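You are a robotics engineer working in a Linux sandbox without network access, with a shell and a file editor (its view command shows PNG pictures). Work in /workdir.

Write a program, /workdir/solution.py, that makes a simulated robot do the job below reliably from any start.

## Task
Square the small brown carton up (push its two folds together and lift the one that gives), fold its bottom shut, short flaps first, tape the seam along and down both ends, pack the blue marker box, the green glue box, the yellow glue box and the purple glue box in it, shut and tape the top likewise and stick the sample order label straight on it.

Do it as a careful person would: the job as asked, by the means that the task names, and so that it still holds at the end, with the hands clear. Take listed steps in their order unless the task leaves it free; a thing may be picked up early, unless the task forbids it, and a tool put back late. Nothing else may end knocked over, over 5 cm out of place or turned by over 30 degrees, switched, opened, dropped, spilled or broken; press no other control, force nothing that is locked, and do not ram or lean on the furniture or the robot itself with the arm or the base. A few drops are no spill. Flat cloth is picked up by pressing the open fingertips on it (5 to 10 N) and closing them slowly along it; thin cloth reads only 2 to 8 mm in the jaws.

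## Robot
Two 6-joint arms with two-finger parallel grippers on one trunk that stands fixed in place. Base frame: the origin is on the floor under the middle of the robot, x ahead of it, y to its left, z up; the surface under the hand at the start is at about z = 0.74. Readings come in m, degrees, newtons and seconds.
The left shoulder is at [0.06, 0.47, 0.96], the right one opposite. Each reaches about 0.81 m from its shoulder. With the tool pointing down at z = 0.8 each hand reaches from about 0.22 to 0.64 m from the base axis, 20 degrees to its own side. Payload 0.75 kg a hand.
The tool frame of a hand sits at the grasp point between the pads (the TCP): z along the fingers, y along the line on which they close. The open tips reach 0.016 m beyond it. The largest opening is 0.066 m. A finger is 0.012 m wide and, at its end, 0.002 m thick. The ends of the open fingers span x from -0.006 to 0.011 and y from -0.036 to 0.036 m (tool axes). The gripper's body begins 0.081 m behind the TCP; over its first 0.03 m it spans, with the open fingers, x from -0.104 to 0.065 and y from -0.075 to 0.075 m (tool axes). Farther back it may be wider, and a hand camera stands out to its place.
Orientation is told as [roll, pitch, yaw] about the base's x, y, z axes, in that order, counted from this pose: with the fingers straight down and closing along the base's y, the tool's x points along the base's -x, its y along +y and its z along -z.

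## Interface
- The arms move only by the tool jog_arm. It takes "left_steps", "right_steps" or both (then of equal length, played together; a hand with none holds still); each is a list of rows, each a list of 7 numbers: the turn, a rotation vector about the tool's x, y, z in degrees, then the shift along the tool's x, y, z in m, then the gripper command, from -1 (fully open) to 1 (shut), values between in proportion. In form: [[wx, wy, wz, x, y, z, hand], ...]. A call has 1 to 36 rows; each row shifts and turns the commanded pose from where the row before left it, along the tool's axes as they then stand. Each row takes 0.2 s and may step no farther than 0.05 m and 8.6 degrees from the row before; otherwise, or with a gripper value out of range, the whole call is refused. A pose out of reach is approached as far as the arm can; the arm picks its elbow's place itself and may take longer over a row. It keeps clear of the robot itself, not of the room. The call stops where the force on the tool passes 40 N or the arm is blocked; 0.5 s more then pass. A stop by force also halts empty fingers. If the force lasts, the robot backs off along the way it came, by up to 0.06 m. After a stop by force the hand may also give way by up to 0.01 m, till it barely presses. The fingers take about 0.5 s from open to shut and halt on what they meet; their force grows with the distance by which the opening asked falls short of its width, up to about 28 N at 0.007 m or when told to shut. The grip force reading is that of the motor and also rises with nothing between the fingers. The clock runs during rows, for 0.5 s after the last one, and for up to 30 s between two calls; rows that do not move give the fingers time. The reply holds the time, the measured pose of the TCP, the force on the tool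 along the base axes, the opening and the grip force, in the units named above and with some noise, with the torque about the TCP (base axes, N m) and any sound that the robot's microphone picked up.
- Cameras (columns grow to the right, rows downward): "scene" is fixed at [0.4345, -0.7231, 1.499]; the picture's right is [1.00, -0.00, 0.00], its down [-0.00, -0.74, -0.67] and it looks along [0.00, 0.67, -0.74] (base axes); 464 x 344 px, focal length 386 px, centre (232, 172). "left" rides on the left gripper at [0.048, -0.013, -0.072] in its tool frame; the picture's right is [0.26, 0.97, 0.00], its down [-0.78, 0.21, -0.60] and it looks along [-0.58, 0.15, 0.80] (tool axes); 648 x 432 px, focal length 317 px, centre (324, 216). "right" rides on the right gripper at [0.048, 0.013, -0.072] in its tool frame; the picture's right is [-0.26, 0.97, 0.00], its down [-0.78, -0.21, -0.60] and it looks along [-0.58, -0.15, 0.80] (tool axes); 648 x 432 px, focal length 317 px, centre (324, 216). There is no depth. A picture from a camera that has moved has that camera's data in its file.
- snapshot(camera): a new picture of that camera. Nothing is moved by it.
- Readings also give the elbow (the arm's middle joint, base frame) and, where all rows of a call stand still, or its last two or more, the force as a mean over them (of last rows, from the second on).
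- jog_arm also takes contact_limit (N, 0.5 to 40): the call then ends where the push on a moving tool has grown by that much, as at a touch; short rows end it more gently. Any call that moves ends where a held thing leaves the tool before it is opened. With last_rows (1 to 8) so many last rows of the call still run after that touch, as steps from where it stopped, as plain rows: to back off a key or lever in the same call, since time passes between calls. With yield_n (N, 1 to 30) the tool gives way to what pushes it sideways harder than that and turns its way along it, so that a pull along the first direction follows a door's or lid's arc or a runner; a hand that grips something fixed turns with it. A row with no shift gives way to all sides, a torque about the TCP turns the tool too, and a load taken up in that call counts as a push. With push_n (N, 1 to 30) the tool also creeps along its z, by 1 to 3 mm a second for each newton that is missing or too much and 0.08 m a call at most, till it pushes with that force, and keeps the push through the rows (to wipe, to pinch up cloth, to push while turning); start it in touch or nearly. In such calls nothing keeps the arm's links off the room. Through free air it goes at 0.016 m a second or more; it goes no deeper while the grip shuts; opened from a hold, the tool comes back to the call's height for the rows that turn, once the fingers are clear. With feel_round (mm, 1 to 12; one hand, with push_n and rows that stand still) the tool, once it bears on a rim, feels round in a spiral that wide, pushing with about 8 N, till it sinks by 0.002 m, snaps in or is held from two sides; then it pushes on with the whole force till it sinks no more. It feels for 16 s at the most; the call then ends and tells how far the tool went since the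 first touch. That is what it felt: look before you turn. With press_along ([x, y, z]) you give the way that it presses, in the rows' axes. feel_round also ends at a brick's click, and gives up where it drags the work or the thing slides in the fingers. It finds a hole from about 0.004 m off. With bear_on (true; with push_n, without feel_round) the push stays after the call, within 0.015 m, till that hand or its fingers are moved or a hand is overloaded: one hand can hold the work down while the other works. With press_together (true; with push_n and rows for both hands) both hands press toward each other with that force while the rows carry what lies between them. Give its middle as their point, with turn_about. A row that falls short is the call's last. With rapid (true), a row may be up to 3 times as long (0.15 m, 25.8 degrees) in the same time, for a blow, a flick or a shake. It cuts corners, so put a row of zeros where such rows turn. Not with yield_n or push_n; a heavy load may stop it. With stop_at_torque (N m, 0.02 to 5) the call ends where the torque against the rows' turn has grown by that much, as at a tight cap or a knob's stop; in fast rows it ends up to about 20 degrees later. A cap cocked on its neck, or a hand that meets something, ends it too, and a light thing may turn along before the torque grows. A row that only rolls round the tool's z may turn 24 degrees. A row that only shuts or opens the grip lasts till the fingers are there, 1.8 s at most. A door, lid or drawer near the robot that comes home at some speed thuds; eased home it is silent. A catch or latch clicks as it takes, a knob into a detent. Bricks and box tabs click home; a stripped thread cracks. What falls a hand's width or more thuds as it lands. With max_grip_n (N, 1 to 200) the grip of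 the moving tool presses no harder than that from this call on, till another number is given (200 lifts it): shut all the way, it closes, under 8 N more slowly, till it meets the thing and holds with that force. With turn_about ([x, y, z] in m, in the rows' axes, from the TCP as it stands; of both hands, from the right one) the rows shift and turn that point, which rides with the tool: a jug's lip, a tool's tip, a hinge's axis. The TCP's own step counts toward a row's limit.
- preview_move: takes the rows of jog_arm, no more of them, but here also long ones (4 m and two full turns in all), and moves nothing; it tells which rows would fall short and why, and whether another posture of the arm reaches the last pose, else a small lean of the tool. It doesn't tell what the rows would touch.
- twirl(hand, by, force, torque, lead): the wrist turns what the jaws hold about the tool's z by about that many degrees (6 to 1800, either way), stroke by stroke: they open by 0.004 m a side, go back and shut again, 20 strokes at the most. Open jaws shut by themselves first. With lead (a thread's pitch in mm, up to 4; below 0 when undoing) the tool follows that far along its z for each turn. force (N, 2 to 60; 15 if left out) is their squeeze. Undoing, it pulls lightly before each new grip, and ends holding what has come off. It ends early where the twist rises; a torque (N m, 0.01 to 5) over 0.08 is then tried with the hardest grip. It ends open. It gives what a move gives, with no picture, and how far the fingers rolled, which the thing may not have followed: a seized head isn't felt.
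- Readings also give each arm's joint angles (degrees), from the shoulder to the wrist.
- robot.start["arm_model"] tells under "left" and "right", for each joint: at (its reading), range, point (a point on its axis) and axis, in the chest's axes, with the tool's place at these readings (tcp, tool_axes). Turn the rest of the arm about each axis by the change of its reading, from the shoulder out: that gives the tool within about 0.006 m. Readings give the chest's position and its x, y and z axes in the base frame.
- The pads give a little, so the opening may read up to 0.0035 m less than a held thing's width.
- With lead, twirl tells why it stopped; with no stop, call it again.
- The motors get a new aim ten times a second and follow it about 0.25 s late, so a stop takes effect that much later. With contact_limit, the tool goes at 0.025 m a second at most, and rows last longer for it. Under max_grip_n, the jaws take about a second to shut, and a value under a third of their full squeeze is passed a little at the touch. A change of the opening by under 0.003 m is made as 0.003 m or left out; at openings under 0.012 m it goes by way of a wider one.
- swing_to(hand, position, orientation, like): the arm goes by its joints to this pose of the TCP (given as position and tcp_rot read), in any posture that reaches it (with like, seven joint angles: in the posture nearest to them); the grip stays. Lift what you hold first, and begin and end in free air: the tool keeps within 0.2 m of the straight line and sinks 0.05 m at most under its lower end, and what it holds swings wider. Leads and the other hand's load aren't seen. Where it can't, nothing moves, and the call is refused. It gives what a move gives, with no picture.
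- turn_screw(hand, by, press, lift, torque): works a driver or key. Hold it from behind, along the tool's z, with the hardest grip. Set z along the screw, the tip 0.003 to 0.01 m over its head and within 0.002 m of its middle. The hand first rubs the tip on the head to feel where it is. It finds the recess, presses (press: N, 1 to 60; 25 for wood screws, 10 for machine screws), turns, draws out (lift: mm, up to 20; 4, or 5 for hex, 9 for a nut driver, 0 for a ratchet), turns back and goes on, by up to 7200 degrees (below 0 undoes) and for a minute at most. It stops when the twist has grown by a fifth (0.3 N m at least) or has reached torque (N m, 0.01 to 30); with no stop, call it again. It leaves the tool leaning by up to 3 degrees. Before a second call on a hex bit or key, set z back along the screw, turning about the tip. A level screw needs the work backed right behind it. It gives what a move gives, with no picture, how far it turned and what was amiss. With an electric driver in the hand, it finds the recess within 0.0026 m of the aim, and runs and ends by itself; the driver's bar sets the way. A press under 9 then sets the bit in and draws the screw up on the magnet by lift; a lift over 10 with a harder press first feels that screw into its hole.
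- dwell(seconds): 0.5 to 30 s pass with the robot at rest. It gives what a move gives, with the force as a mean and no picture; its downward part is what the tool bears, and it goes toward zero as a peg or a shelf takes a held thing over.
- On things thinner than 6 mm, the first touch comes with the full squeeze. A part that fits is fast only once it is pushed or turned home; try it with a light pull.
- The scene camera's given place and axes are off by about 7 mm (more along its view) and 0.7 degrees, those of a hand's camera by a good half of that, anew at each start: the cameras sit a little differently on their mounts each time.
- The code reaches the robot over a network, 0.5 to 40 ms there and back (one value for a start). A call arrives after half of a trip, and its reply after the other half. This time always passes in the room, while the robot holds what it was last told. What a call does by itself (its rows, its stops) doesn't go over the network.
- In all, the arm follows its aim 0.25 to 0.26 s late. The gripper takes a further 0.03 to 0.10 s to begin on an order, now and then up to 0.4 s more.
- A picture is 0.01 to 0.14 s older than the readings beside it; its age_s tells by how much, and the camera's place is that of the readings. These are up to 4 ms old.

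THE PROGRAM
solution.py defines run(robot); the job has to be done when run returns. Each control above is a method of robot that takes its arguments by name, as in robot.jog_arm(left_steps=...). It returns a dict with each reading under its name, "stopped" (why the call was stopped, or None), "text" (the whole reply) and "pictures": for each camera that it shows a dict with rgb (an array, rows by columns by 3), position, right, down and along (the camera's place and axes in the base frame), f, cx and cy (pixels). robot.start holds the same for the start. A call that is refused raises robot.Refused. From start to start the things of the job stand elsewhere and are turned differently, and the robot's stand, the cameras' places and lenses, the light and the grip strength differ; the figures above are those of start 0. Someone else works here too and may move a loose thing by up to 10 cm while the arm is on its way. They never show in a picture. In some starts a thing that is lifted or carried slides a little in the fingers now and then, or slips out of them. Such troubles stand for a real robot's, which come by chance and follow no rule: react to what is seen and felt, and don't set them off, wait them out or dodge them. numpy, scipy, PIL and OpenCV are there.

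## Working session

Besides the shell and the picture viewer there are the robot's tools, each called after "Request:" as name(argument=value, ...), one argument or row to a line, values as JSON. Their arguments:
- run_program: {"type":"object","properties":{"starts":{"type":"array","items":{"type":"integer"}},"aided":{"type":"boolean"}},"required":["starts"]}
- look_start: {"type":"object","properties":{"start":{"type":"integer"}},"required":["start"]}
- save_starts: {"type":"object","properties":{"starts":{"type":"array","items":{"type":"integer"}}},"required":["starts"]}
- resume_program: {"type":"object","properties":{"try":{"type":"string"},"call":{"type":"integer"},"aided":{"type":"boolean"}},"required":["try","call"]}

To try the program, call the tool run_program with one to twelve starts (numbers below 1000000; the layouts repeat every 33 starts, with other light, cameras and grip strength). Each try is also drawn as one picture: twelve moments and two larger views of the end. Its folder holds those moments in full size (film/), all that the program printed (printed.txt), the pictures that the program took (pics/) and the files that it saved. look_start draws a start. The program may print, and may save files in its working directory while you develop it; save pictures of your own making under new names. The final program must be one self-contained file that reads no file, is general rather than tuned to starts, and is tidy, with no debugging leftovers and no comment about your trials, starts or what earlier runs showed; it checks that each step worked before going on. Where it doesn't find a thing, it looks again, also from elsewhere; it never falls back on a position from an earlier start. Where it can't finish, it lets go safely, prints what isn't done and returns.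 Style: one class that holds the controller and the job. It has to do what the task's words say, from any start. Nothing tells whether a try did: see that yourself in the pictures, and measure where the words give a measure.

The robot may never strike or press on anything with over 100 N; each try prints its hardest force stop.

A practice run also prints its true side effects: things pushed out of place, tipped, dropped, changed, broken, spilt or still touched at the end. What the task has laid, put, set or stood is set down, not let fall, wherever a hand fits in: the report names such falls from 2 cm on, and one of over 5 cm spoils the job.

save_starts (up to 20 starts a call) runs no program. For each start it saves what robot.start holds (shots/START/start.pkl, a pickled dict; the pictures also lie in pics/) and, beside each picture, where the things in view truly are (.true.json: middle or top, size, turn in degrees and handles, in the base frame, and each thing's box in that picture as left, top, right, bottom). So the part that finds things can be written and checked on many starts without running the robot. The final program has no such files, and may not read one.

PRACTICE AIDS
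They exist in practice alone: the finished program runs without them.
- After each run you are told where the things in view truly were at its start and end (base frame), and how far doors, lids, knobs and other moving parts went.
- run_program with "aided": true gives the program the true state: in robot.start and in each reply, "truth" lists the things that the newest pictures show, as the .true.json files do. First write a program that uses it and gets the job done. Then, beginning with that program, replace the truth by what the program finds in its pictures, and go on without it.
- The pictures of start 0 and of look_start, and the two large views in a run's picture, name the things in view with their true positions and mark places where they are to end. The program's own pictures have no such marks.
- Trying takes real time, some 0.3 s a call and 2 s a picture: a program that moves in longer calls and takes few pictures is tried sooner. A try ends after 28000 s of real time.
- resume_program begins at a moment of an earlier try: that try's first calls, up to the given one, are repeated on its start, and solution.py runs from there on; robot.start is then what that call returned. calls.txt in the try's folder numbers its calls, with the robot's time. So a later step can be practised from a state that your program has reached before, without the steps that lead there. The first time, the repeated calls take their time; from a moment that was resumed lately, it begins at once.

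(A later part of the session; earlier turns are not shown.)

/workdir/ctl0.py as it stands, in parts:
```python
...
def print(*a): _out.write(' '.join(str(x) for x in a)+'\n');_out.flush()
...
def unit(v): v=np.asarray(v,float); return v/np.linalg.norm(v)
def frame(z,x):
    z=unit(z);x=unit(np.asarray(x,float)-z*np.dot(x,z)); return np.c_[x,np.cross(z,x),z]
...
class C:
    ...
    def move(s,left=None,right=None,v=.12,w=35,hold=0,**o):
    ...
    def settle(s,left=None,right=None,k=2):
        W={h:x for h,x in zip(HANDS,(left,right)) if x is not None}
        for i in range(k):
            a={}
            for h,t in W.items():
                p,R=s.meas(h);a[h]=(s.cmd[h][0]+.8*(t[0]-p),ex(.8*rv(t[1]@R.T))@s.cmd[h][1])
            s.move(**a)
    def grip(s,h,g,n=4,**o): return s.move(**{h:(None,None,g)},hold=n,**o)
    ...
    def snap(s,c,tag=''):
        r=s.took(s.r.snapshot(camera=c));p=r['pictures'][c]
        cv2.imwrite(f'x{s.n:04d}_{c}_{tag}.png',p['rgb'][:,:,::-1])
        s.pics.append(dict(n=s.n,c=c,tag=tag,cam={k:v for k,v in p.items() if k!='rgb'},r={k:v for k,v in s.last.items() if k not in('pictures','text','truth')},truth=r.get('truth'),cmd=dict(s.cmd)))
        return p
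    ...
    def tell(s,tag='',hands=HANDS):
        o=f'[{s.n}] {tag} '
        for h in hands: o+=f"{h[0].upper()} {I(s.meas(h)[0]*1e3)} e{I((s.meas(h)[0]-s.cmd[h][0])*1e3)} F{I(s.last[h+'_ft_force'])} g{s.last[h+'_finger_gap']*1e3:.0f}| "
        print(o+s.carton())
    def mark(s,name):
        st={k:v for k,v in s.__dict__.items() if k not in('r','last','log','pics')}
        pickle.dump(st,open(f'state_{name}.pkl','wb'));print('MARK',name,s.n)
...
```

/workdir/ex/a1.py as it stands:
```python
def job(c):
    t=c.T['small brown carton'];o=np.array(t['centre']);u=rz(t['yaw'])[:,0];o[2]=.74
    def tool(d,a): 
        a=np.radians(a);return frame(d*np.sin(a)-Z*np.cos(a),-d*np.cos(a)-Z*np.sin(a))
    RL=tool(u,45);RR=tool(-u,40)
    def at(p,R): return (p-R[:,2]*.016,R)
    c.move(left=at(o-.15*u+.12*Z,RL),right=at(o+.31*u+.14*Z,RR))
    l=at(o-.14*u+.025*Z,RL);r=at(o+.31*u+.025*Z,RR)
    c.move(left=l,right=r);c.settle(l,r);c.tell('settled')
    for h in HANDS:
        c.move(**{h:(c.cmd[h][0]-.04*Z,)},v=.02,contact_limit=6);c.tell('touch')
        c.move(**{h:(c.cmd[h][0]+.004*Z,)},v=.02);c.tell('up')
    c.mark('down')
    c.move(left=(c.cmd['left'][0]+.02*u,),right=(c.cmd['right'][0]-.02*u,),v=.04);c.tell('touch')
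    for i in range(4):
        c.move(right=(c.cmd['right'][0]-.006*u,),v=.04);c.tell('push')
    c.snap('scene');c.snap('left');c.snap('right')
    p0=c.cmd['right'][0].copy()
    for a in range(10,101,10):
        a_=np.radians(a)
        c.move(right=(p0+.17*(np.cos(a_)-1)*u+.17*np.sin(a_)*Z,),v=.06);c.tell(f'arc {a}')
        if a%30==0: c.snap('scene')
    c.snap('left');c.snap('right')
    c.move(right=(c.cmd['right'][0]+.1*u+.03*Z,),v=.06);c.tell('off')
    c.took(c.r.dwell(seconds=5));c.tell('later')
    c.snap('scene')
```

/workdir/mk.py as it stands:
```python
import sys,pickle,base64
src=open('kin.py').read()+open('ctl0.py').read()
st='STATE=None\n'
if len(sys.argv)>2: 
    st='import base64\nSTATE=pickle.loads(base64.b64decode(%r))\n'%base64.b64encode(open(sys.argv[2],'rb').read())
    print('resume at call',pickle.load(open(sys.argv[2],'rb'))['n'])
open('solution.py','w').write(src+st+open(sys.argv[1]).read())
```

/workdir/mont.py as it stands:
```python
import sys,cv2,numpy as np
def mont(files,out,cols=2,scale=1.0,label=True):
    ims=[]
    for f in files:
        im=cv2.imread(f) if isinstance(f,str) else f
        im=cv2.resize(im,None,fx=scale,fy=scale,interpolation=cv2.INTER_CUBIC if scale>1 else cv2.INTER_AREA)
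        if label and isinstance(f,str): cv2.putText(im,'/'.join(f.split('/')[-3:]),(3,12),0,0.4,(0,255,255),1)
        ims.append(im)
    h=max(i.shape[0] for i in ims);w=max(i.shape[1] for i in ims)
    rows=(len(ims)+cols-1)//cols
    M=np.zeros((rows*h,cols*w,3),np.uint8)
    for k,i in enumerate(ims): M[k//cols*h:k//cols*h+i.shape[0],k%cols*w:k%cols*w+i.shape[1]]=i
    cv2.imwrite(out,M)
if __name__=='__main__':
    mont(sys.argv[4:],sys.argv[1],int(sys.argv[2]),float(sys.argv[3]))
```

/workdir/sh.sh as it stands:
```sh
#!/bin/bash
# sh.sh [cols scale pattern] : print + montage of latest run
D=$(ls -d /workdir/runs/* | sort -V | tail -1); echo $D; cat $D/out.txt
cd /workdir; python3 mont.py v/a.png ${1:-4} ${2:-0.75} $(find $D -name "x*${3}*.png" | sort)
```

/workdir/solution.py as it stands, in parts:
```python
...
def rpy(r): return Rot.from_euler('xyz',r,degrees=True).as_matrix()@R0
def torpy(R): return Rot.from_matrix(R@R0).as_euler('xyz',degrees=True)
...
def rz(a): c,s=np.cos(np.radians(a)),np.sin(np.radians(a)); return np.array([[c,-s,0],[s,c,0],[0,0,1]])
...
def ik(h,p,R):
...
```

```bash
cd /workdir; ./sh.sh 3 0.9
```

```text
/workdir/runs/007_start15
[4] settled L (373,184,777) e(1,-2,6) F(-3,2,6) g66| R (495,-268,778) e(3,5,6) F(2,-1,2) g66| B[411  40 742] y-75 t0 LW2 RW2 
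STOP 5 stopped in row 3 (left hand): the force on the tool changed by as much as was asked; the commanded pose now lies on the row's line, as far along as the tool got
[5] touch L (373,183,776) e(0,0,0) F(2,0,1) g66| R (495,-268,778) e(3,5,6) F(1,0,-1) g66| B[411  40 742] y-75 t0 LW2 RW2 
[6] up L (372,184,777) e(-1,2,-3) F(4,-1,-2) g66| R (495,-268,778) e(3,5,6) F(0,0,0) g66| B[411  40 742] y-75 t0 LW2 RW2 
STOP 7 stopped in row 7 (right hand): the force on the tool changed by as much as was asked; the commanded pose now lies on the row's line, as far along as the tool got
[7] touch L (372,185,777) e(-1,2,-3) F(-1,-1,1) g66| R (495,-267,765) e(0,0,0) F(-1,0,4) g66| B[411  40 742] y-75 t0 LW2 RW2 
[8] up L (372,185,777) e(-1,2,-3) F(1,0,1) g66| R (495,-268,765) e(-1,0,-4) F(1,0,1) g66| B[411  40 742] y-75 t0 LW2 RW2 
MARK down 8
[9] touch L (377,167,780) e(-1,3,0) F(-4,2,3) g66| R (490,-250,766) e(-1,-1,-3) F(6,0,-2) g66| B[411  40 742] y-75 t0 LW2 RW2 
[10] push L (377,167,780) e(-1,3,0) F(-3,1,2) g66| R (488,-245,765) e(-1,-2,-4) F(4,1,-2) g66| B[411  40 742] y-75 t0 LW2 RW2 
[11] push L (377,166,780) e(-1,3,0) F(-2,2,2) g66| R (487,-239,766) e(0,-3,-3) F(4,0,-1) g66| B[411  44 742] y-75 t0 LW2 RW2 
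[12] push L (377,166,780) e(-1,3,0) F(-2,2,1) g66| R (485,-234,765) e(0,-3,-4) F(5,1,-1) g66| B[411  49 743] y-76 t1 LW2 RW2 
[13] push L (377,166,780) e(-1,3,0) F(-2,2,2) g66| R (484,-228,765) e(0,-3,-4) F(5,-1,-2) g66| B[410  54 743] y-76 t1 LW2 RW2 
[17] arc 10 L (378,166,780) e(0,2,0) F(-2,2,2) g66| R (483,-224,788) e(0,-2,-11) F(6,2,-3) g66| B[410  55 742] y-76 t0 LW2 RW2 
[18] arc 20 L (378,166,780) e(0,2,0) F(-3,2,2) g66| R (480,-217,815) e(-1,-2,-12) F(3,0,-3) g66| B[410  55 742] y-76 t0 LW2 RW2 
[19] arc 30 L (378,166,780) e(0,2,0) F(-3,1,3) g66| R (476,-205,840) e(-2,-2,-14) F(-2,0,-3) g66| B[410  55 742] y-76 t0 LW2 RW2 
[21] arc 40 L (378,166,780) e(0,2,0) F(-2,1,2) g66| R (473,-189,863) e(-1,-3,-15) F(-1,0,-3) g66| B[410  55 742] y-76 t0 LW2 RW2 
[22] arc 50 L (378,166,780) e(0,2,0) F(-2,1,1) g66| R (469,-169,884) e(1,-2,-16) F(-2,0,-2) g66| B[410  55 742] y-76 t0 LW2 RW2 
[23] arc 60 L (378,165,780) e(0,2,0) F(-2,1,2) g66| R (464,-146,900) e(2,-3,-17) F(-1,-1,-3) g66| B[410  55 742] y-76 t0 LW2 RW2 
[25] arc 70 L (378,165,780) e(0,2,-1) F(-2,1,1) g66| R (457,-118,913) e(2,-2,-16) F(-2,-1,-3) g66| B[410  55 742] y-76 t0 LW2 RW2 
[26] arc 80 L (378,165,780) e(0,2,-1) F(-2,1,0) g66| R (450,-91,930) e(3,-2,-7) F(-3,-3,0) g66| B[410  55 742] y-76 t0 LW2 RW2 
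[27] arc 90 L (378,165,780) e(0,1,0) F(-1,1,1) g66| R (443,-63,940) e(3,-2,1) F(-6,-5,0) g66| B[410  55 742] y-76 t0 LW2 RW2 
[29] arc 100 L (378,165,780) e(0,1,0) F(-2,1,1) g66| R (437,-34,937) e(4,-2,1) F(-7,-4,-1) g66| B[410  55 742] y-76 t0 LW2 RW2 
[32] off L (378,165,780) e(0,1,-1) F(-1,2,2) g66| R (464,-125,953) e(6,3,-14) F(7,4,-1) g66| B[410  55 742] y-76 t0 LW2 RW2 
[33] later L (378,165,779) e(0,1,-1) F(-1,1,1) g66| R (463,-127,953) e(5,2,-14) F(4,2,0) g66| B[410  55 742] y-76 t0 LW2 RW2 
```

View /workdir/v/a.png

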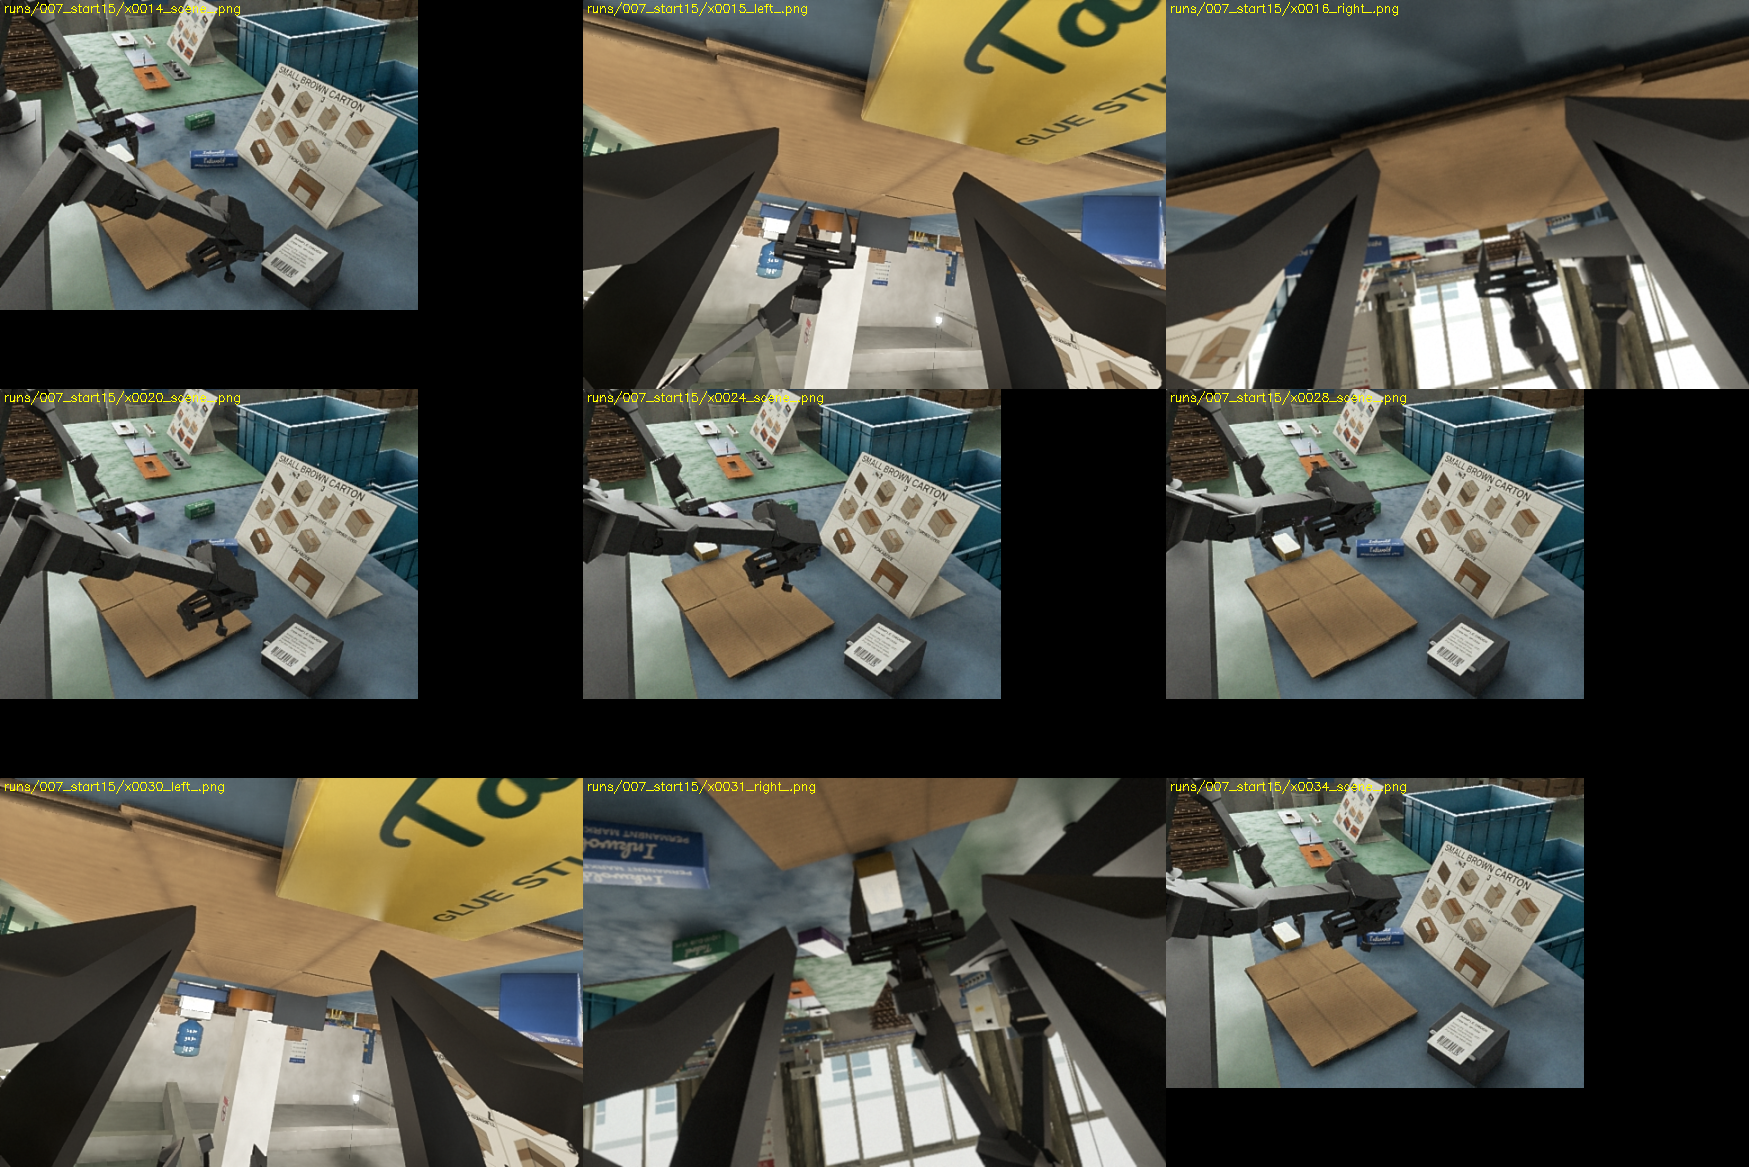

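```bash
cd /workdir; sed -i "s/RL=tool(u,45);RR=tool(-u,40)/RL=tool(u,42);RR=tool(-u,35);o=o-.01*np.cross(Z,u)/" ex/a1.py; sed -i 's/for i in range(4):/for i in range(3):/' ex/a1.py; python3 mk.py ex/a1.py
```

```text
(no output)
```

Request:
run_program(
  starts=[26],
  aided=true,
)

```text
start 26: the program ran to its end; ended at 37 s after 33 calls; force stops 0; side effects: sample carton left is still touched; sample carton right is still touched; picture: runs/008_start26/film.png
truly, at the start (base frame, m): small brown carton middle [0.478, -0.049, 0.742], turned -84.0 degrees; blue marker box middle [0.68, 0.209, 0.76], turned -24.0 degrees; small brown carton inside top [0.433, -0.054, 0.828], turned -84.0 degrees; green glue box middle [0.718, 0.331, 0.761], turned 36.0 degrees; yellow glue box middle [0.544, 0.165, 0.754], turned -94.0 degrees; purple glue box middle [0.562, 0.355, 0.754], turned -4.0 degrees; sample order label middle [0.636, -0.388, 0.815], turned -79.0 degrees; small brown carton left bottom flap middle [0.385, -0.024, 0.749], turned to 0.0 degrees (shut 90.0, open 0.0); small brown carton front bottom flap middle [0.385, -0.059, 0.742], turned to 0.0 degrees (shut 90.0, open 0.0); small brown carton back bottom flap middle [0.402, -0.228, 0.752], turned to 0.0 degrees (shut 90.0, open 0.0); small brown carton left wall middle [0.474, -0.015, 0.749], turned to 2.0 degrees (shut 90.0, open 0.0); small brown carton back wall middle [0.496, -0.218, 0.752], turned to 178.0 degrees (shut 90.0, open 0.0); small brown carton left top flap middle [0.564, -0.005, 0.749], turned to 0.0 degrees (shut 90.0, open 0.0); small brown carton front top flap middle [0.571, -0.04, 0.742], turned to 0.0 degrees (shut 90.0, open 0.0); small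 brown carton back top flap middle [0.589, -0.209, 0.752], turned to 0.0 degrees (shut 90.0, open 0.0)
truly, at the end (base frame, m): small brown carton middle [0.488, -0.047, 0.792], turned -85.0 degrees; blue marker box middle [0.68, 0.209, 0.76], turned -24.0 degrees; small brown carton inside top [0.441, -0.014, 0.871], turned -85.0 degrees; green glue box middle [0.718, 0.331, 0.761], turned 36.0 degrees; yellow glue box middle [0.544, 0.165, 0.754], turned -94.0 degrees; purple glue box middle [0.562, 0.355, 0.754], turned -4.0 degrees; small brown carton right wall middle [0.499, -0.193, 0.921], turned to 39.3 degrees (shut 90.0, open 0.0); small brown carton left wall middle [0.482, 0.027, 0.821], turned to 39.3 degrees (shut 90.0, open 0.0); small brown carton right bottom flap middle [0.41, -0.2, 0.921], turned to 0.3 degrees (shut 90.0, open 0.0); small brown carton left bottom flap middle [0.392, 0.019, 0.821], turned to 0.5 degrees (shut 90.0, open 0.0); small brown carton back wall middle [0.494, -0.119, 0.949], turned to 140.7 degrees (shut 90.0, open 0.0); small brown carton right top flap middle [0.589, -0.186, 0.921], turned to -0.0 degrees (shut 90.0, open 0.0); small brown carton back bottom flap middle [0.4, -0.126, 0.949], turned to 0.0 degrees (shut 90.0, open 0.0); small brown carton front bottom flap middle [0.394, -0.055, 0.792], turned to 0.0 degrees (shut 90.0, open 0.0); small brown carton left top flap middle [0.572, 0.034, 0.821], turned to 0.0 degrees (shut 90.0, open 0.0); small brown carton back top flap middle [0.587, -0.111, 0.949], turned to 0.0 degrees (shut 90.0, open 0.0)
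truly, parts that move: small brown carton left bottom flap turns from 90 (shut) to 0 (open) degrees: 0 at the start, 0 to 0.5 on the way, 0.5 at the end; small brown carton front bottom flap turns from 90 (shut) to 0 (open) degrees: 0 at the start, 0 to 0 on the way, 0 at the end; small brown carton back bottom flap turns from 90 (shut) to 0 (open) degrees: 0 at the start, 0 to 0 on the way, 0 at the end; small brown carton left wall turns from 90 (shut) to 0 (open) degrees: 2 at the start, 2 to 69.3 on the way, 39.3 at the end; small brown carton back wall turns from 90 (shut) to 0 (open) degrees: 178 at the start, 110.7 to 178 on the way, 140.7 at the end; small brown carton left top flap turns from 90 (shut) to 0 (open) degrees: 0 at the start, 0 to 0 on the way, 0 at the end; small brown carton front top flap turns from 90 (shut) to 0 (open) degrees: 0 at the start, 0 to 0 on the way, 0 at the end; small brown carton back top flap turns from 90 (shut) to 0 (open) degrees: 0 at the start, 0 to 0 on the way, 0 at the end
```

```bash
cd /workdir; ./sh.sh 3 0.8
```

```text
/workdir/runs/008_start26
[4] settled L (454,100,776) e(3,7,-7) F(-1,1,2) g66| R (500,-367,777) e(1,4,3) F(2,0,2) g66| B[478 -49 742] y-84 t0 LW2 
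STOP 5 stopped in row 6 (left hand): the force on the tool changed by as much as was asked; the commanded pose now lies on the row's line, as far along as the tool got
[5] touch L (452,99,764) e(0,0,0) F(0,-1,2) g66| R (499,-368,776) e(1,3,3) F(-2,0,0) g66| B[478 -49 742] y-84 t0 LW2 
[6] up L (451,100,764) e(0,1,-4) F(2,-2,0) g66| R (499,-368,776) e(1,3,3) F(-2,0,0) g66| B[478 -49 742] y-84 t0 LW2 
STOP 7 stopped in row 7 (right hand): the force on the tool changed by as much as was asked; the commanded pose now lies on the row's line, as far along as the tool got
[7] touch L (451,100,764) e(-1,1,-4) F(-3,0,2) g66| R (500,-368,763) e(0,0,0) F(-2,0,4) g66| B[478 -49 742] y-84 t0 LW2 
[8] up L (451,100,764) e(-1,1,-4) F(-2,0,1) g66| R (499,-368,763) e(0,0,-4) F(2,0,-1) g66| B[478 -49 742] y-84 t0 LW2 
MARK down 8
[9] touch L (454,82,770) e(1,2,2) F(-5,4,4) g66| R (498,-352,763) e(0,-4,-3) F(5,-2,0) g66| B[478 -49 742] y-84 t0 LW2 
[10] push L (455,82,770) e(1,2,2) F(-5,7,4) g66| R (499,-351,763) e(2,-9,-4) F(5,-6,1) g66| B[478 -49 742] y-84 t0 LW2 
[11] push L (456,83,770) e(2,3,2) F(-4,8,6) g66| R (500,-350,763) e(4,-14,-4) F(5,-10,2) g66| B[479 -48 742] y-84 t0 LW2 
[12] push L (458,84,770) e(4,5,2) F(-5,10,8) g66| R (500,-348,763) e(4,-18,-4) F(5,-12,1) g66| B[480 -46 742] y-84 t0 LW2 
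[16] arc 10 L (459,86,770) e(5,6,2) F(-6,12,8) g66| R (498,-345,784) e(2,-17,-12) F(5,-10,-3) g66| B[481 -45 749] y-85 t3 LW2 RW2 
[17] arc 20 L (460,86,770) e(6,7,2) F(-4,12,9) g66| R (498,-341,813) e(3,-21,-12) F(3,-12,-1) g66| B[481 -44 757] y-85 t7 LW2 RW2 
[18] arc 30 L (461,88,770) e(7,8,2) F(-4,12,10) g66| R (498,-334,840) e(4,-27,-11) F(-1,-17,0) g66| B[483 -41 765] y-85 t11 LW2 RW2 
[20] arc 40 L (464,91,770) e(11,12,2) F(-5,17,11) g66| R (499,-324,865) e(7,-34,-11) F(-1,-22,3) g66| B[485 -36 773] y-85 t15 LW2 RW2 
[21] arc 50 L (465,89,771) e(11,10,3) F(0,10,9) g66| R (492,-280,885) e(2,-10,-12) F(-1,-5,0) g66| B[485 -45 742] y-86 t0 LW53 RW53 
[22] arc 60 L (466,88,772) e(12,9,4) F(-1,9,10) g66| R (490,-255,903) e(4,-9,-11) F(1,-4,-1) g66| B[486 -48 742] y-86 t0 LW64 RW64 
[24] arc 70 L (459,82,771) e(5,2,3) F(0,3,3) g66| R (486,-224,916) e(2,-6,-10) F(-2,-2,-3) g66| B[487 -58 756] y-86 t7 LW69 RW69 
[25] arc 80 L (458,82,771) e(5,2,3) F(-1,2,2) g66| R (482,-195,930) e(1,-5,-4) F(-2,-3,0) g66| B[487 -50 787] y-85 t22 LW55 RW55 
[26] arc 90 L (458,81,771) e(4,2,3) F(-1,3,2) g66| R (480,-166,940) e(2,-5,3) F(-5,-4,0) g66| B[486 -40 808] y-85 t34 LW43 RW43 
[28] arc 100 L (459,82,771) e(5,3,3) F(-1,6,3) g66| R (484,-145,944) e(9,-13,10) F(-5,-12,7) g66| B[488 -30 819] y-85 t40 LW38 RW38 
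[31] off L (456,80,770) e(3,1,2) F(-1,0,1) g66| R (488,-230,952) e(3,1,-12) F(6,2,-1) g66| B[488 -47 793] y-85 t25 LW39 RW39 
[32] later L (456,80,769) e(2,1,1) F(-1,1,2) g66| R (488,-231,953) e(2,0,-11) F(4,1,-1) g66| B[488 -47 792] y-85 t25 LW39 RW39 
```

View /workdir/v/a.png

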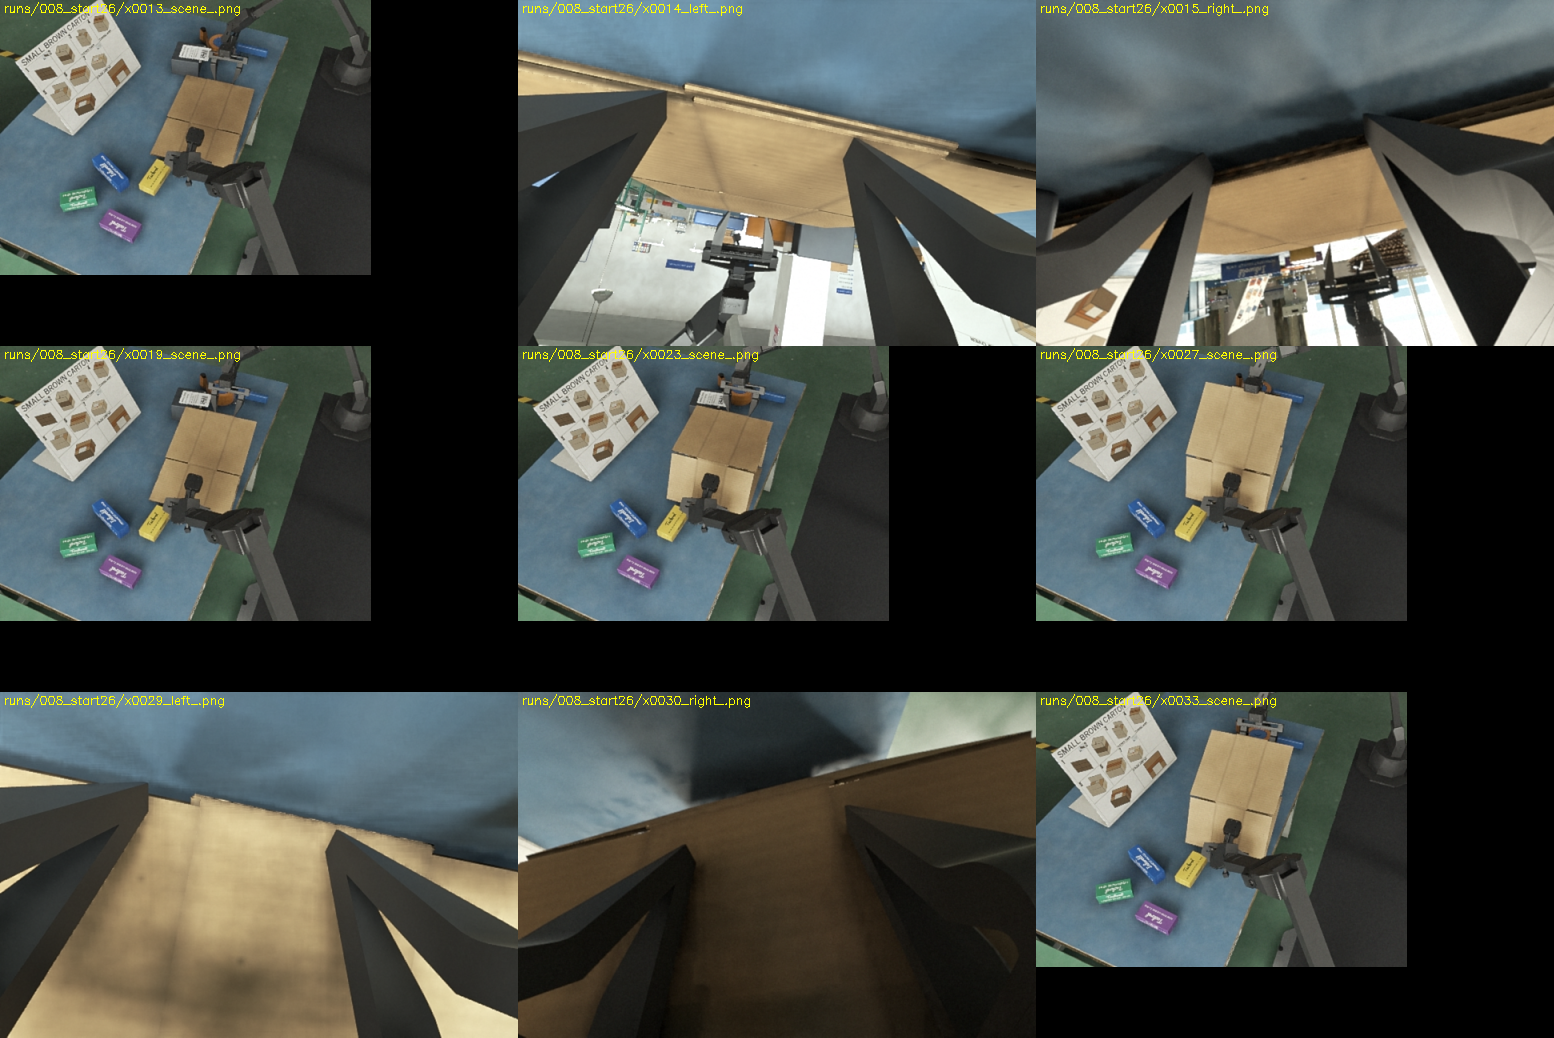

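```bash
cd /workdir
cat > ex/g1.py <<'E'
def job(c):
    c.move(right=([.45,-.55,1.0],rpy([0,20,0])),v=.2);c.snap('right')
    t=c.T['blue tape gun'];print(t)
    G=rz(t['yaw']);hd=np.array(t['handles'][0])
    R=frame(-Z,-G[:,0]);p=hd+G[:,0]*.02;p[2]=.764
    c.move(right=(p+.08*Z,R));c.settle(right=(p+.08*Z,R));c.snap('right');c.tell('above')
    c.move(right=(c.cmd['right'][0]-.075*Z,),v=.06);c.settle(right=(p,R),k=1);c.tell('down');c.snap('right')
    c.grip('right',1);c.tell('grip');print(c.last['right_grasp_force'],c.T['blue tape gun'])
    c.snap('right')
    c.move(right=(c.cmd['right'][0]+.2*Z,),v=.1,hold=4);c.tell('lift');print(c.last['right_mean force'],c.last['right_wrist_torque'],c.T['blue tape gun'])
    c.snap('right');c.mark('lifted')
    # show the nose to the left camera
    R=frame(-Z,[0,-1,0]);c.move(right=([.42,-.22,.92],R),v=.15);c.tell('show');print(c.T['blue tape gun'])
    def look(target,d,dist,tag):
        d=unit(d);A=np.array([-.577,.153,.802]);cp=np.array([.048,-.013,-.072])
        Rc=frame(d,-np.array([.5,-.5,0]))@frame(A,[1,0,0]).T
        p=target-d*dist-Rc@cp
        print('look',p,torpy(Rc),ik('left',p,Rc))
        c.move(left=(p,Rc),v=.15);c.snap('left',tag)
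    t=c.T['blue tape gun'];G=rz(t['yaw']);nose=np.array(t['centre'])+G@[.125,-.03,0]
    look(nose,[0,-.15,-1],.17,'top')
    look(nose,[.3,-.5,-1],.17,'t2')
    look(nose,[.6,-1,-.2],.16,'t3')
    look(nose,[1,-.5,-.2],.16,'t4')
    c.snap('scene')
E
python3 mk.py ex/g1.py
```

```text
(no output)
```

Request:
run_program(
  starts=[26],
  aided=true,
)

```text
start 26: the program ran to its end; ended at 29 s after 23 calls; force stops 0; side effects: sample gun is still touched; picture: runs/009_start26/film.png
truly, at the start (base frame, m): small brown carton middle [0.478, -0.049, 0.742], turned -84.0 degrees; blue marker box middle [0.68, 0.209, 0.76], turned -24.0 degrees; small brown carton inside top [0.433, -0.054, 0.828], turned -84.0 degrees; green glue box middle [0.718, 0.331, 0.761], turned 36.0 degrees; yellow glue box middle [0.544, 0.165, 0.754], turned -94.0 degrees; purple glue box middle [0.562, 0.355, 0.754], turned -4.0 degrees; sample order label middle [0.636, -0.388, 0.815], turned -79.0 degrees; small brown carton left bottom flap middle [0.385, -0.024, 0.749], turned to 0.0 degrees (shut 90.0, open 0.0); small brown carton front bottom flap middle [0.385, -0.059, 0.742], turned to 0.0 degrees (shut 90.0, open 0.0); small brown carton back bottom flap middle [0.402, -0.228, 0.752], turned to 0.0 degrees (shut 90.0, open 0.0); small brown carton left wall middle [0.474, -0.015, 0.749], turned to 2.0 degrees (shut 90.0, open 0.0); small brown carton back wall middle [0.496, -0.218, 0.752], turned to 178.0 degrees (shut 90.0, open 0.0); small brown carton left top flap middle [0.564, -0.005, 0.749], turned to 0.0 degrees (shut 90.0, open 0.0); small brown carton front top flap middle [0.571, -0.04, 0.742], turned to 0.0 degrees (shut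 90.0, open 0.0); small brown carton back top flap middle [0.589, -0.209, 0.752], turned to 0.0 degrees (shut 90.0, open 0.0)
truly, at the end (base frame, m): small brown carton middle [0.42, 0.204, 0.745], turned -85.0 degrees; blue marker box middle [0.68, 0.209, 0.76], turned -24.0 degrees; small brown carton inside top [0.376, 0.198, 0.831], turned -85.0 degrees; green glue box middle [0.718, 0.331, 0.761], turned 36.0 degrees; yellow glue box middle [0.504, 0.384, 0.754], turned -85.0 degrees; purple glue box middle [0.574, 0.426, 0.754], turned -48.0 degrees; sample order label middle [0.636, -0.388, 0.815], turned -79.0 degrees; blue tape gun middle [0.419, -0.166, 0.865], turned 77.0 degrees; small brown carton front bottom flap middle [0.327, 0.196, 0.745], turned to -0.0 degrees (shut 90.0, open 0.0); small brown carton left wall middle [0.417, 0.239, 0.752], turned to 2.0 degrees (shut 90.0, open 0.0); small brown carton left bottom flap middle [0.327, 0.231, 0.752], turned to 0.0 degrees (shut 90.0, open 0.0); small brown carton back wall middle [0.435, 0.035, 0.75], turned to 178.0 degrees (shut 90.0, open 0.0); small brown carton front top flap middle [0.514, 0.212, 0.745], turned to -0.0 degrees (shut 90.0, open 0.0); small brown carton back bottom flap middle [0.341, 0.027, 0.75], turned to 0.0 degrees (shut 90.0, open 0.0); small brown carton left top flap middle [0.507, 0.247, 0.752], turned to -0.0 degrees (shut 90.0, open 0.0); small brown carton right bottom flap middle [0.348, -0.008, 0.743], turned to 0.0 degrees (shut 90.0, open 0.0)
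truly, parts that move: small brown carton left bottom flap turns from 90 (shut) to 0 (open) degrees: 0 at the start, 0 to 0 on the way, 0 at the end; small brown carton front bottom flap turns from 90 (shut) to 0 (open) degrees: 0 at the start, 0 to 0 on the way, -0 at the end; small brown carton back bottom flap turns from 90 (shut) to 0 (open) degrees: 0 at the start, 0 to 0 on the way, 0 at the end; small brown carton left wall turns from 90 (shut) to 0 (open) degrees: 2 at the start, 2 to 2 on the way, 2 at the end; small brown carton back wall turns from 90 (shut) to 0 (open) degrees: 178 at the start, 178 to 178 on the way, 178 at the end; small brown carton left top flap turns from 90 (shut) to 0 (open) degrees: 0 at the start, 0 to 0 on the way, -0 at the end; small brown carton front top flap turns from 90 (shut) to 0 (open) degrees: 0 at the start, 0 to 0 on the way, -0 at the end; small brown carton back top flap turns from 90 (shut) to 0 (open) degrees: 0 at the start, 0 to 0 on the way, 0 at the end
```

```bash
cd /workdir; ./sh.sh 3 0.95
```

```text
/workdir/runs/009_start26
{'name': 'blue tape gun', 'centre': [0.534, -0.532, 0.769], 'size': [0.307, 0.125, 0.058], 'yaw': 2.0, 'tilt': 0, 'foot_top_z': [0.74, 0.798], 'handles': [[0.441, -0.553, 0.769]]}
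[6] above L (307,736,1012) e(0,0,0) F(-1,0,0) g66| R (461,-552,843) e(1,4,-1) F(0,0,2) g66| B[478 -49 742] y-84 t0 RW2 
[8] down L (307,736,1012) e(0,0,0) F(0,0,0) g66| R (461,-552,765) e(3,4,2) F(0,-1,2) g66| B[478 -49 742] y-84 t0 
[10] grip L (307,736,1012) e(0,0,0) F(0,1,1) g66| R (461,-552,764) e(2,4,1) F(1,0,8) g22| B[478 -49 742] y-84 t0 
32.8 {'name': 'blue tape gun', 'centre': [0.534, -0.531, 0.769], 'size': [0.307, 0.125, 0.058], 'yaw': 2.0, 'tilt': 0, 'foot_top_z': [0.74, 0.798], 'handles': [[0.441, -0.551, 0.769]]}
[12] lift L (307,736,1012) e(0,0,0) F(1,1,0) g66| R (455,-554,942) e(-4,2,-22) F(1,0,-8) g22| B[478 -49 742] y-84 t0 
[0.91, 0.24, -6.98] [-0.12, 0.09, 0.02] {'name': 'blue tape gun', 'centre': [0.506, -0.539, 0.876], 'size': [0.307, 0.125, 0.058], 'yaw': -2.0, 'tilt': 56, 'foot_top_z': [0.73, 1.021], 'handles': [[0.454, -0.554, 0.954]]}
MARK lifted 13
[14] show L (307,736,1012) e(0,0,0) F(0,0,0) g66| R (423,-225,926) e(3,-5,6) F(-3,-5,2) g23| B[420 204 744] y-85 t1 RW2 
{'name': 'blue tape gun', 'centre': [0.418, -0.166, 0.865], 'size': [0.307, 0.125, 0.058], 'yaw': 76.0, 'tilt': 51, 'foot_top_z': [0.722, 1.008], 'handles': [[0.421, -0.227, 0.938]]}
look [ 0.475 -0.038  0.946] [-17.73   29.049 -48.377] []
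15 ['left hand out of reach, approached as far as the arm can: row 21 (row 21: joint 5 at its end (1 is at the shoulder); short by 0.008 m and 1.0 degrees)']
look [ 0.453 -0.015  0.935] [-18.894   5.936 -45.843] []
look [0.438 0.008 0.876] [-71.584 -20.688 -12.72 ] [array([ 34.349,  44.948,  85.592,  94.768,  57.54 , -59.262]), array([ 34.349,  44.948,  85.592, -85.232, -57.54 , 120.738])]
look [ 0.414 -0.018  0.876] [ 54.021 -15.895 -75.224] [array([ 69.166,  47.713,  67.771, -62.821,  62.313,  32.658]), array([  69.166,   47.713,   67.771,  117.179,  -62.313, -147.342])]
21 ["left hand out of reach, approached as far as the arm can: row 9 (row 9: the arm can't take that pose from this posture; short by 0.002 m and 6.0 degrees)"]
```

View /workdir/v/a.png

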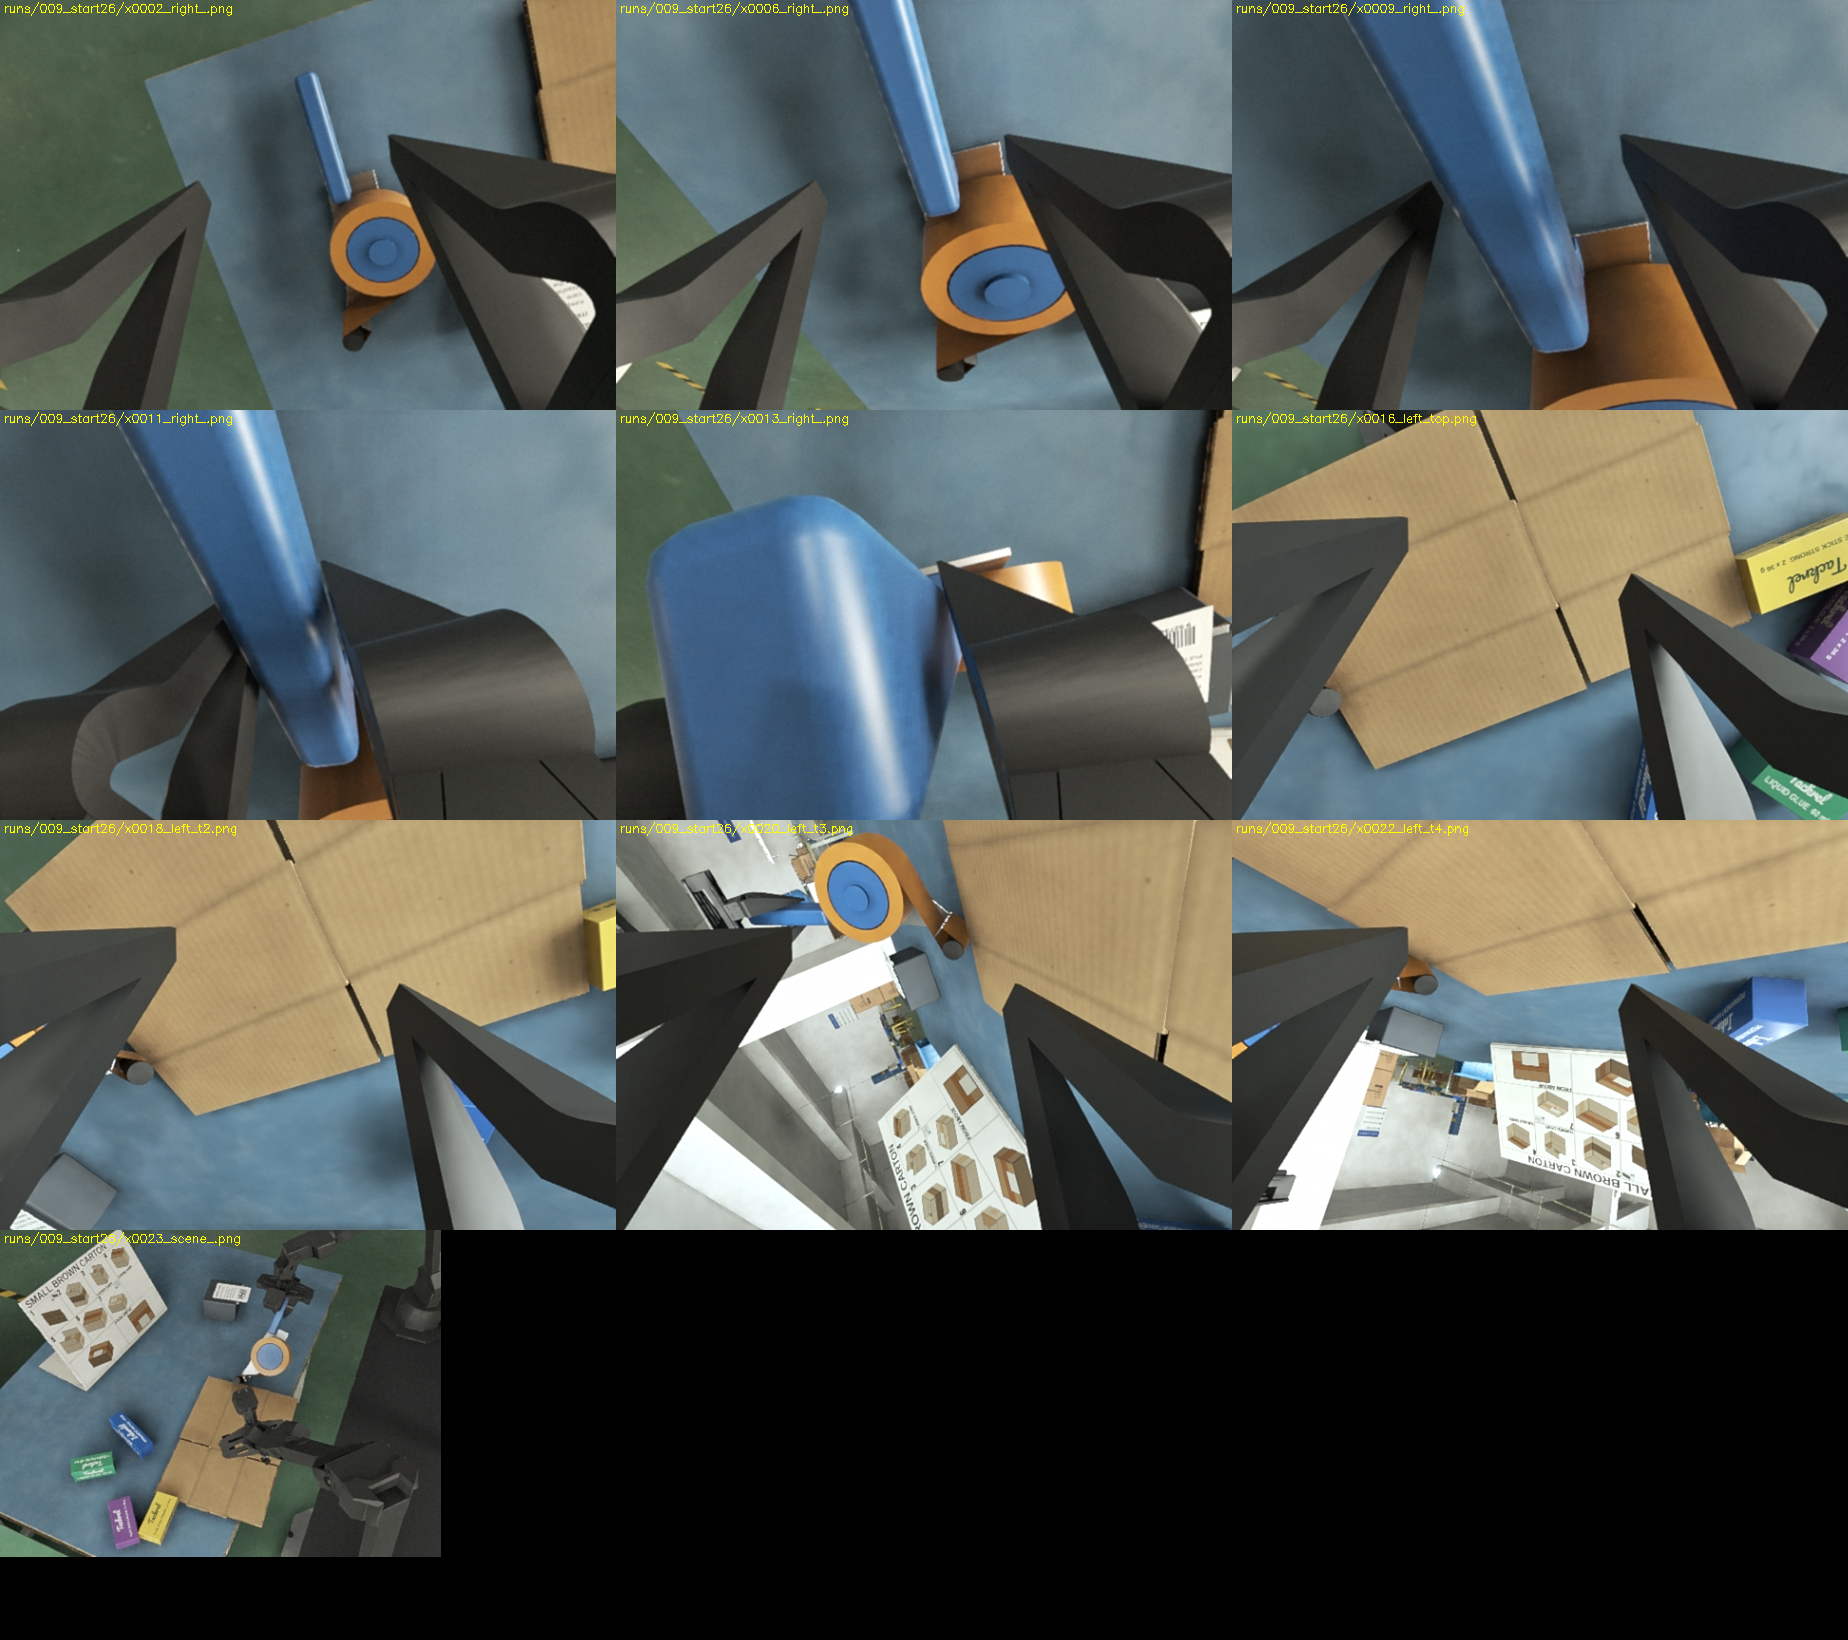

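```bash
cd /workdir; cat > vt.py <<'E'
import pickle,glob,cv2,numpy as np
from kin import *
from mont import mont
np.set_printoptions(precision=4,suppress=True,linewidth=200)
def load(run):
    D=glob.glob(f'/workdir/runs/{run:03d}_*')[0]
    log,pics=pickle.load(open(D+'/log.pkl','rb'))
    for p in pics: p['im']=cv2.imread(glob.glob(f"{D}/x{p['n']:04d}_*")[0])
    return log,{p['n']:p for p in pics}
def proj(p,X):
    d=np.atleast_2d(X)-p['position'];z=d@p['along']
    return np.c_[p['cx']+p['f']*(d@p['right'])/z,p['cy']+p['f']*(d@p['down'])/z]
def rect(p,o,a,b,ra,rb,res,grid=.01):
    A,B=np.meshgrid(np.arange(ra[0],ra[1],res),np.arange(rb[1],rb[0],-res))
    X=np.array(o)+A[...,None]*a+B[...,None]*b
    uv=proj(p['cam'],X.reshape(-1,3)).reshape(A.shape+(2,)).astype(np.float32)-.5
    im=cv2.remap(p['im'],uv[...,0],uv[...,1],cv2.INTER_CUBIC)
    for x in np.arange(np.ceil(ra[0]/grid)*grid,ra[1],grid):
        for y in np.arange(np.ceil(rb[0]/grid)*grid,rb[1],grid):
            cv2.circle(im,(int((x-ra[0])/res),int((rb[1]-y)/res)),1,(0,255,255) if round(x/grid)%5 or round(y/grid)%5 else (0,0,255),-1 if round(x/grid)%5 or round(y/grid)%5 else 3)
    return im
E
python3 - <<'E'
from vt import *
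import json
log,P=load(9);G=rz(2)
a=rect(P[2],[.534,-.532,.796],G[:,0],G[:,1],(-.18,.18),(-.08,.09),.0003)
q=dict(im=cv2.imread('runs/004_start0/pics/012_right.png'),cam={k:np.array(v) for k,v in json.load(open('runs/004_start0/pics/012_right.json')).items()});G=rz(4)
b=rect(q,[.405,-.565,.796],G[:,0],G[:,1],(-.18,.18),(-.08,.09),.0003)
c=cv2.resize(P[20]['im'][0:170,150:420],None,fx=3.3,fy=3.3,interpolation=cv2.INTER_CUBIC)
mont([a,b,c],'v/a.png',1)
E
```

```text
(no output)
```

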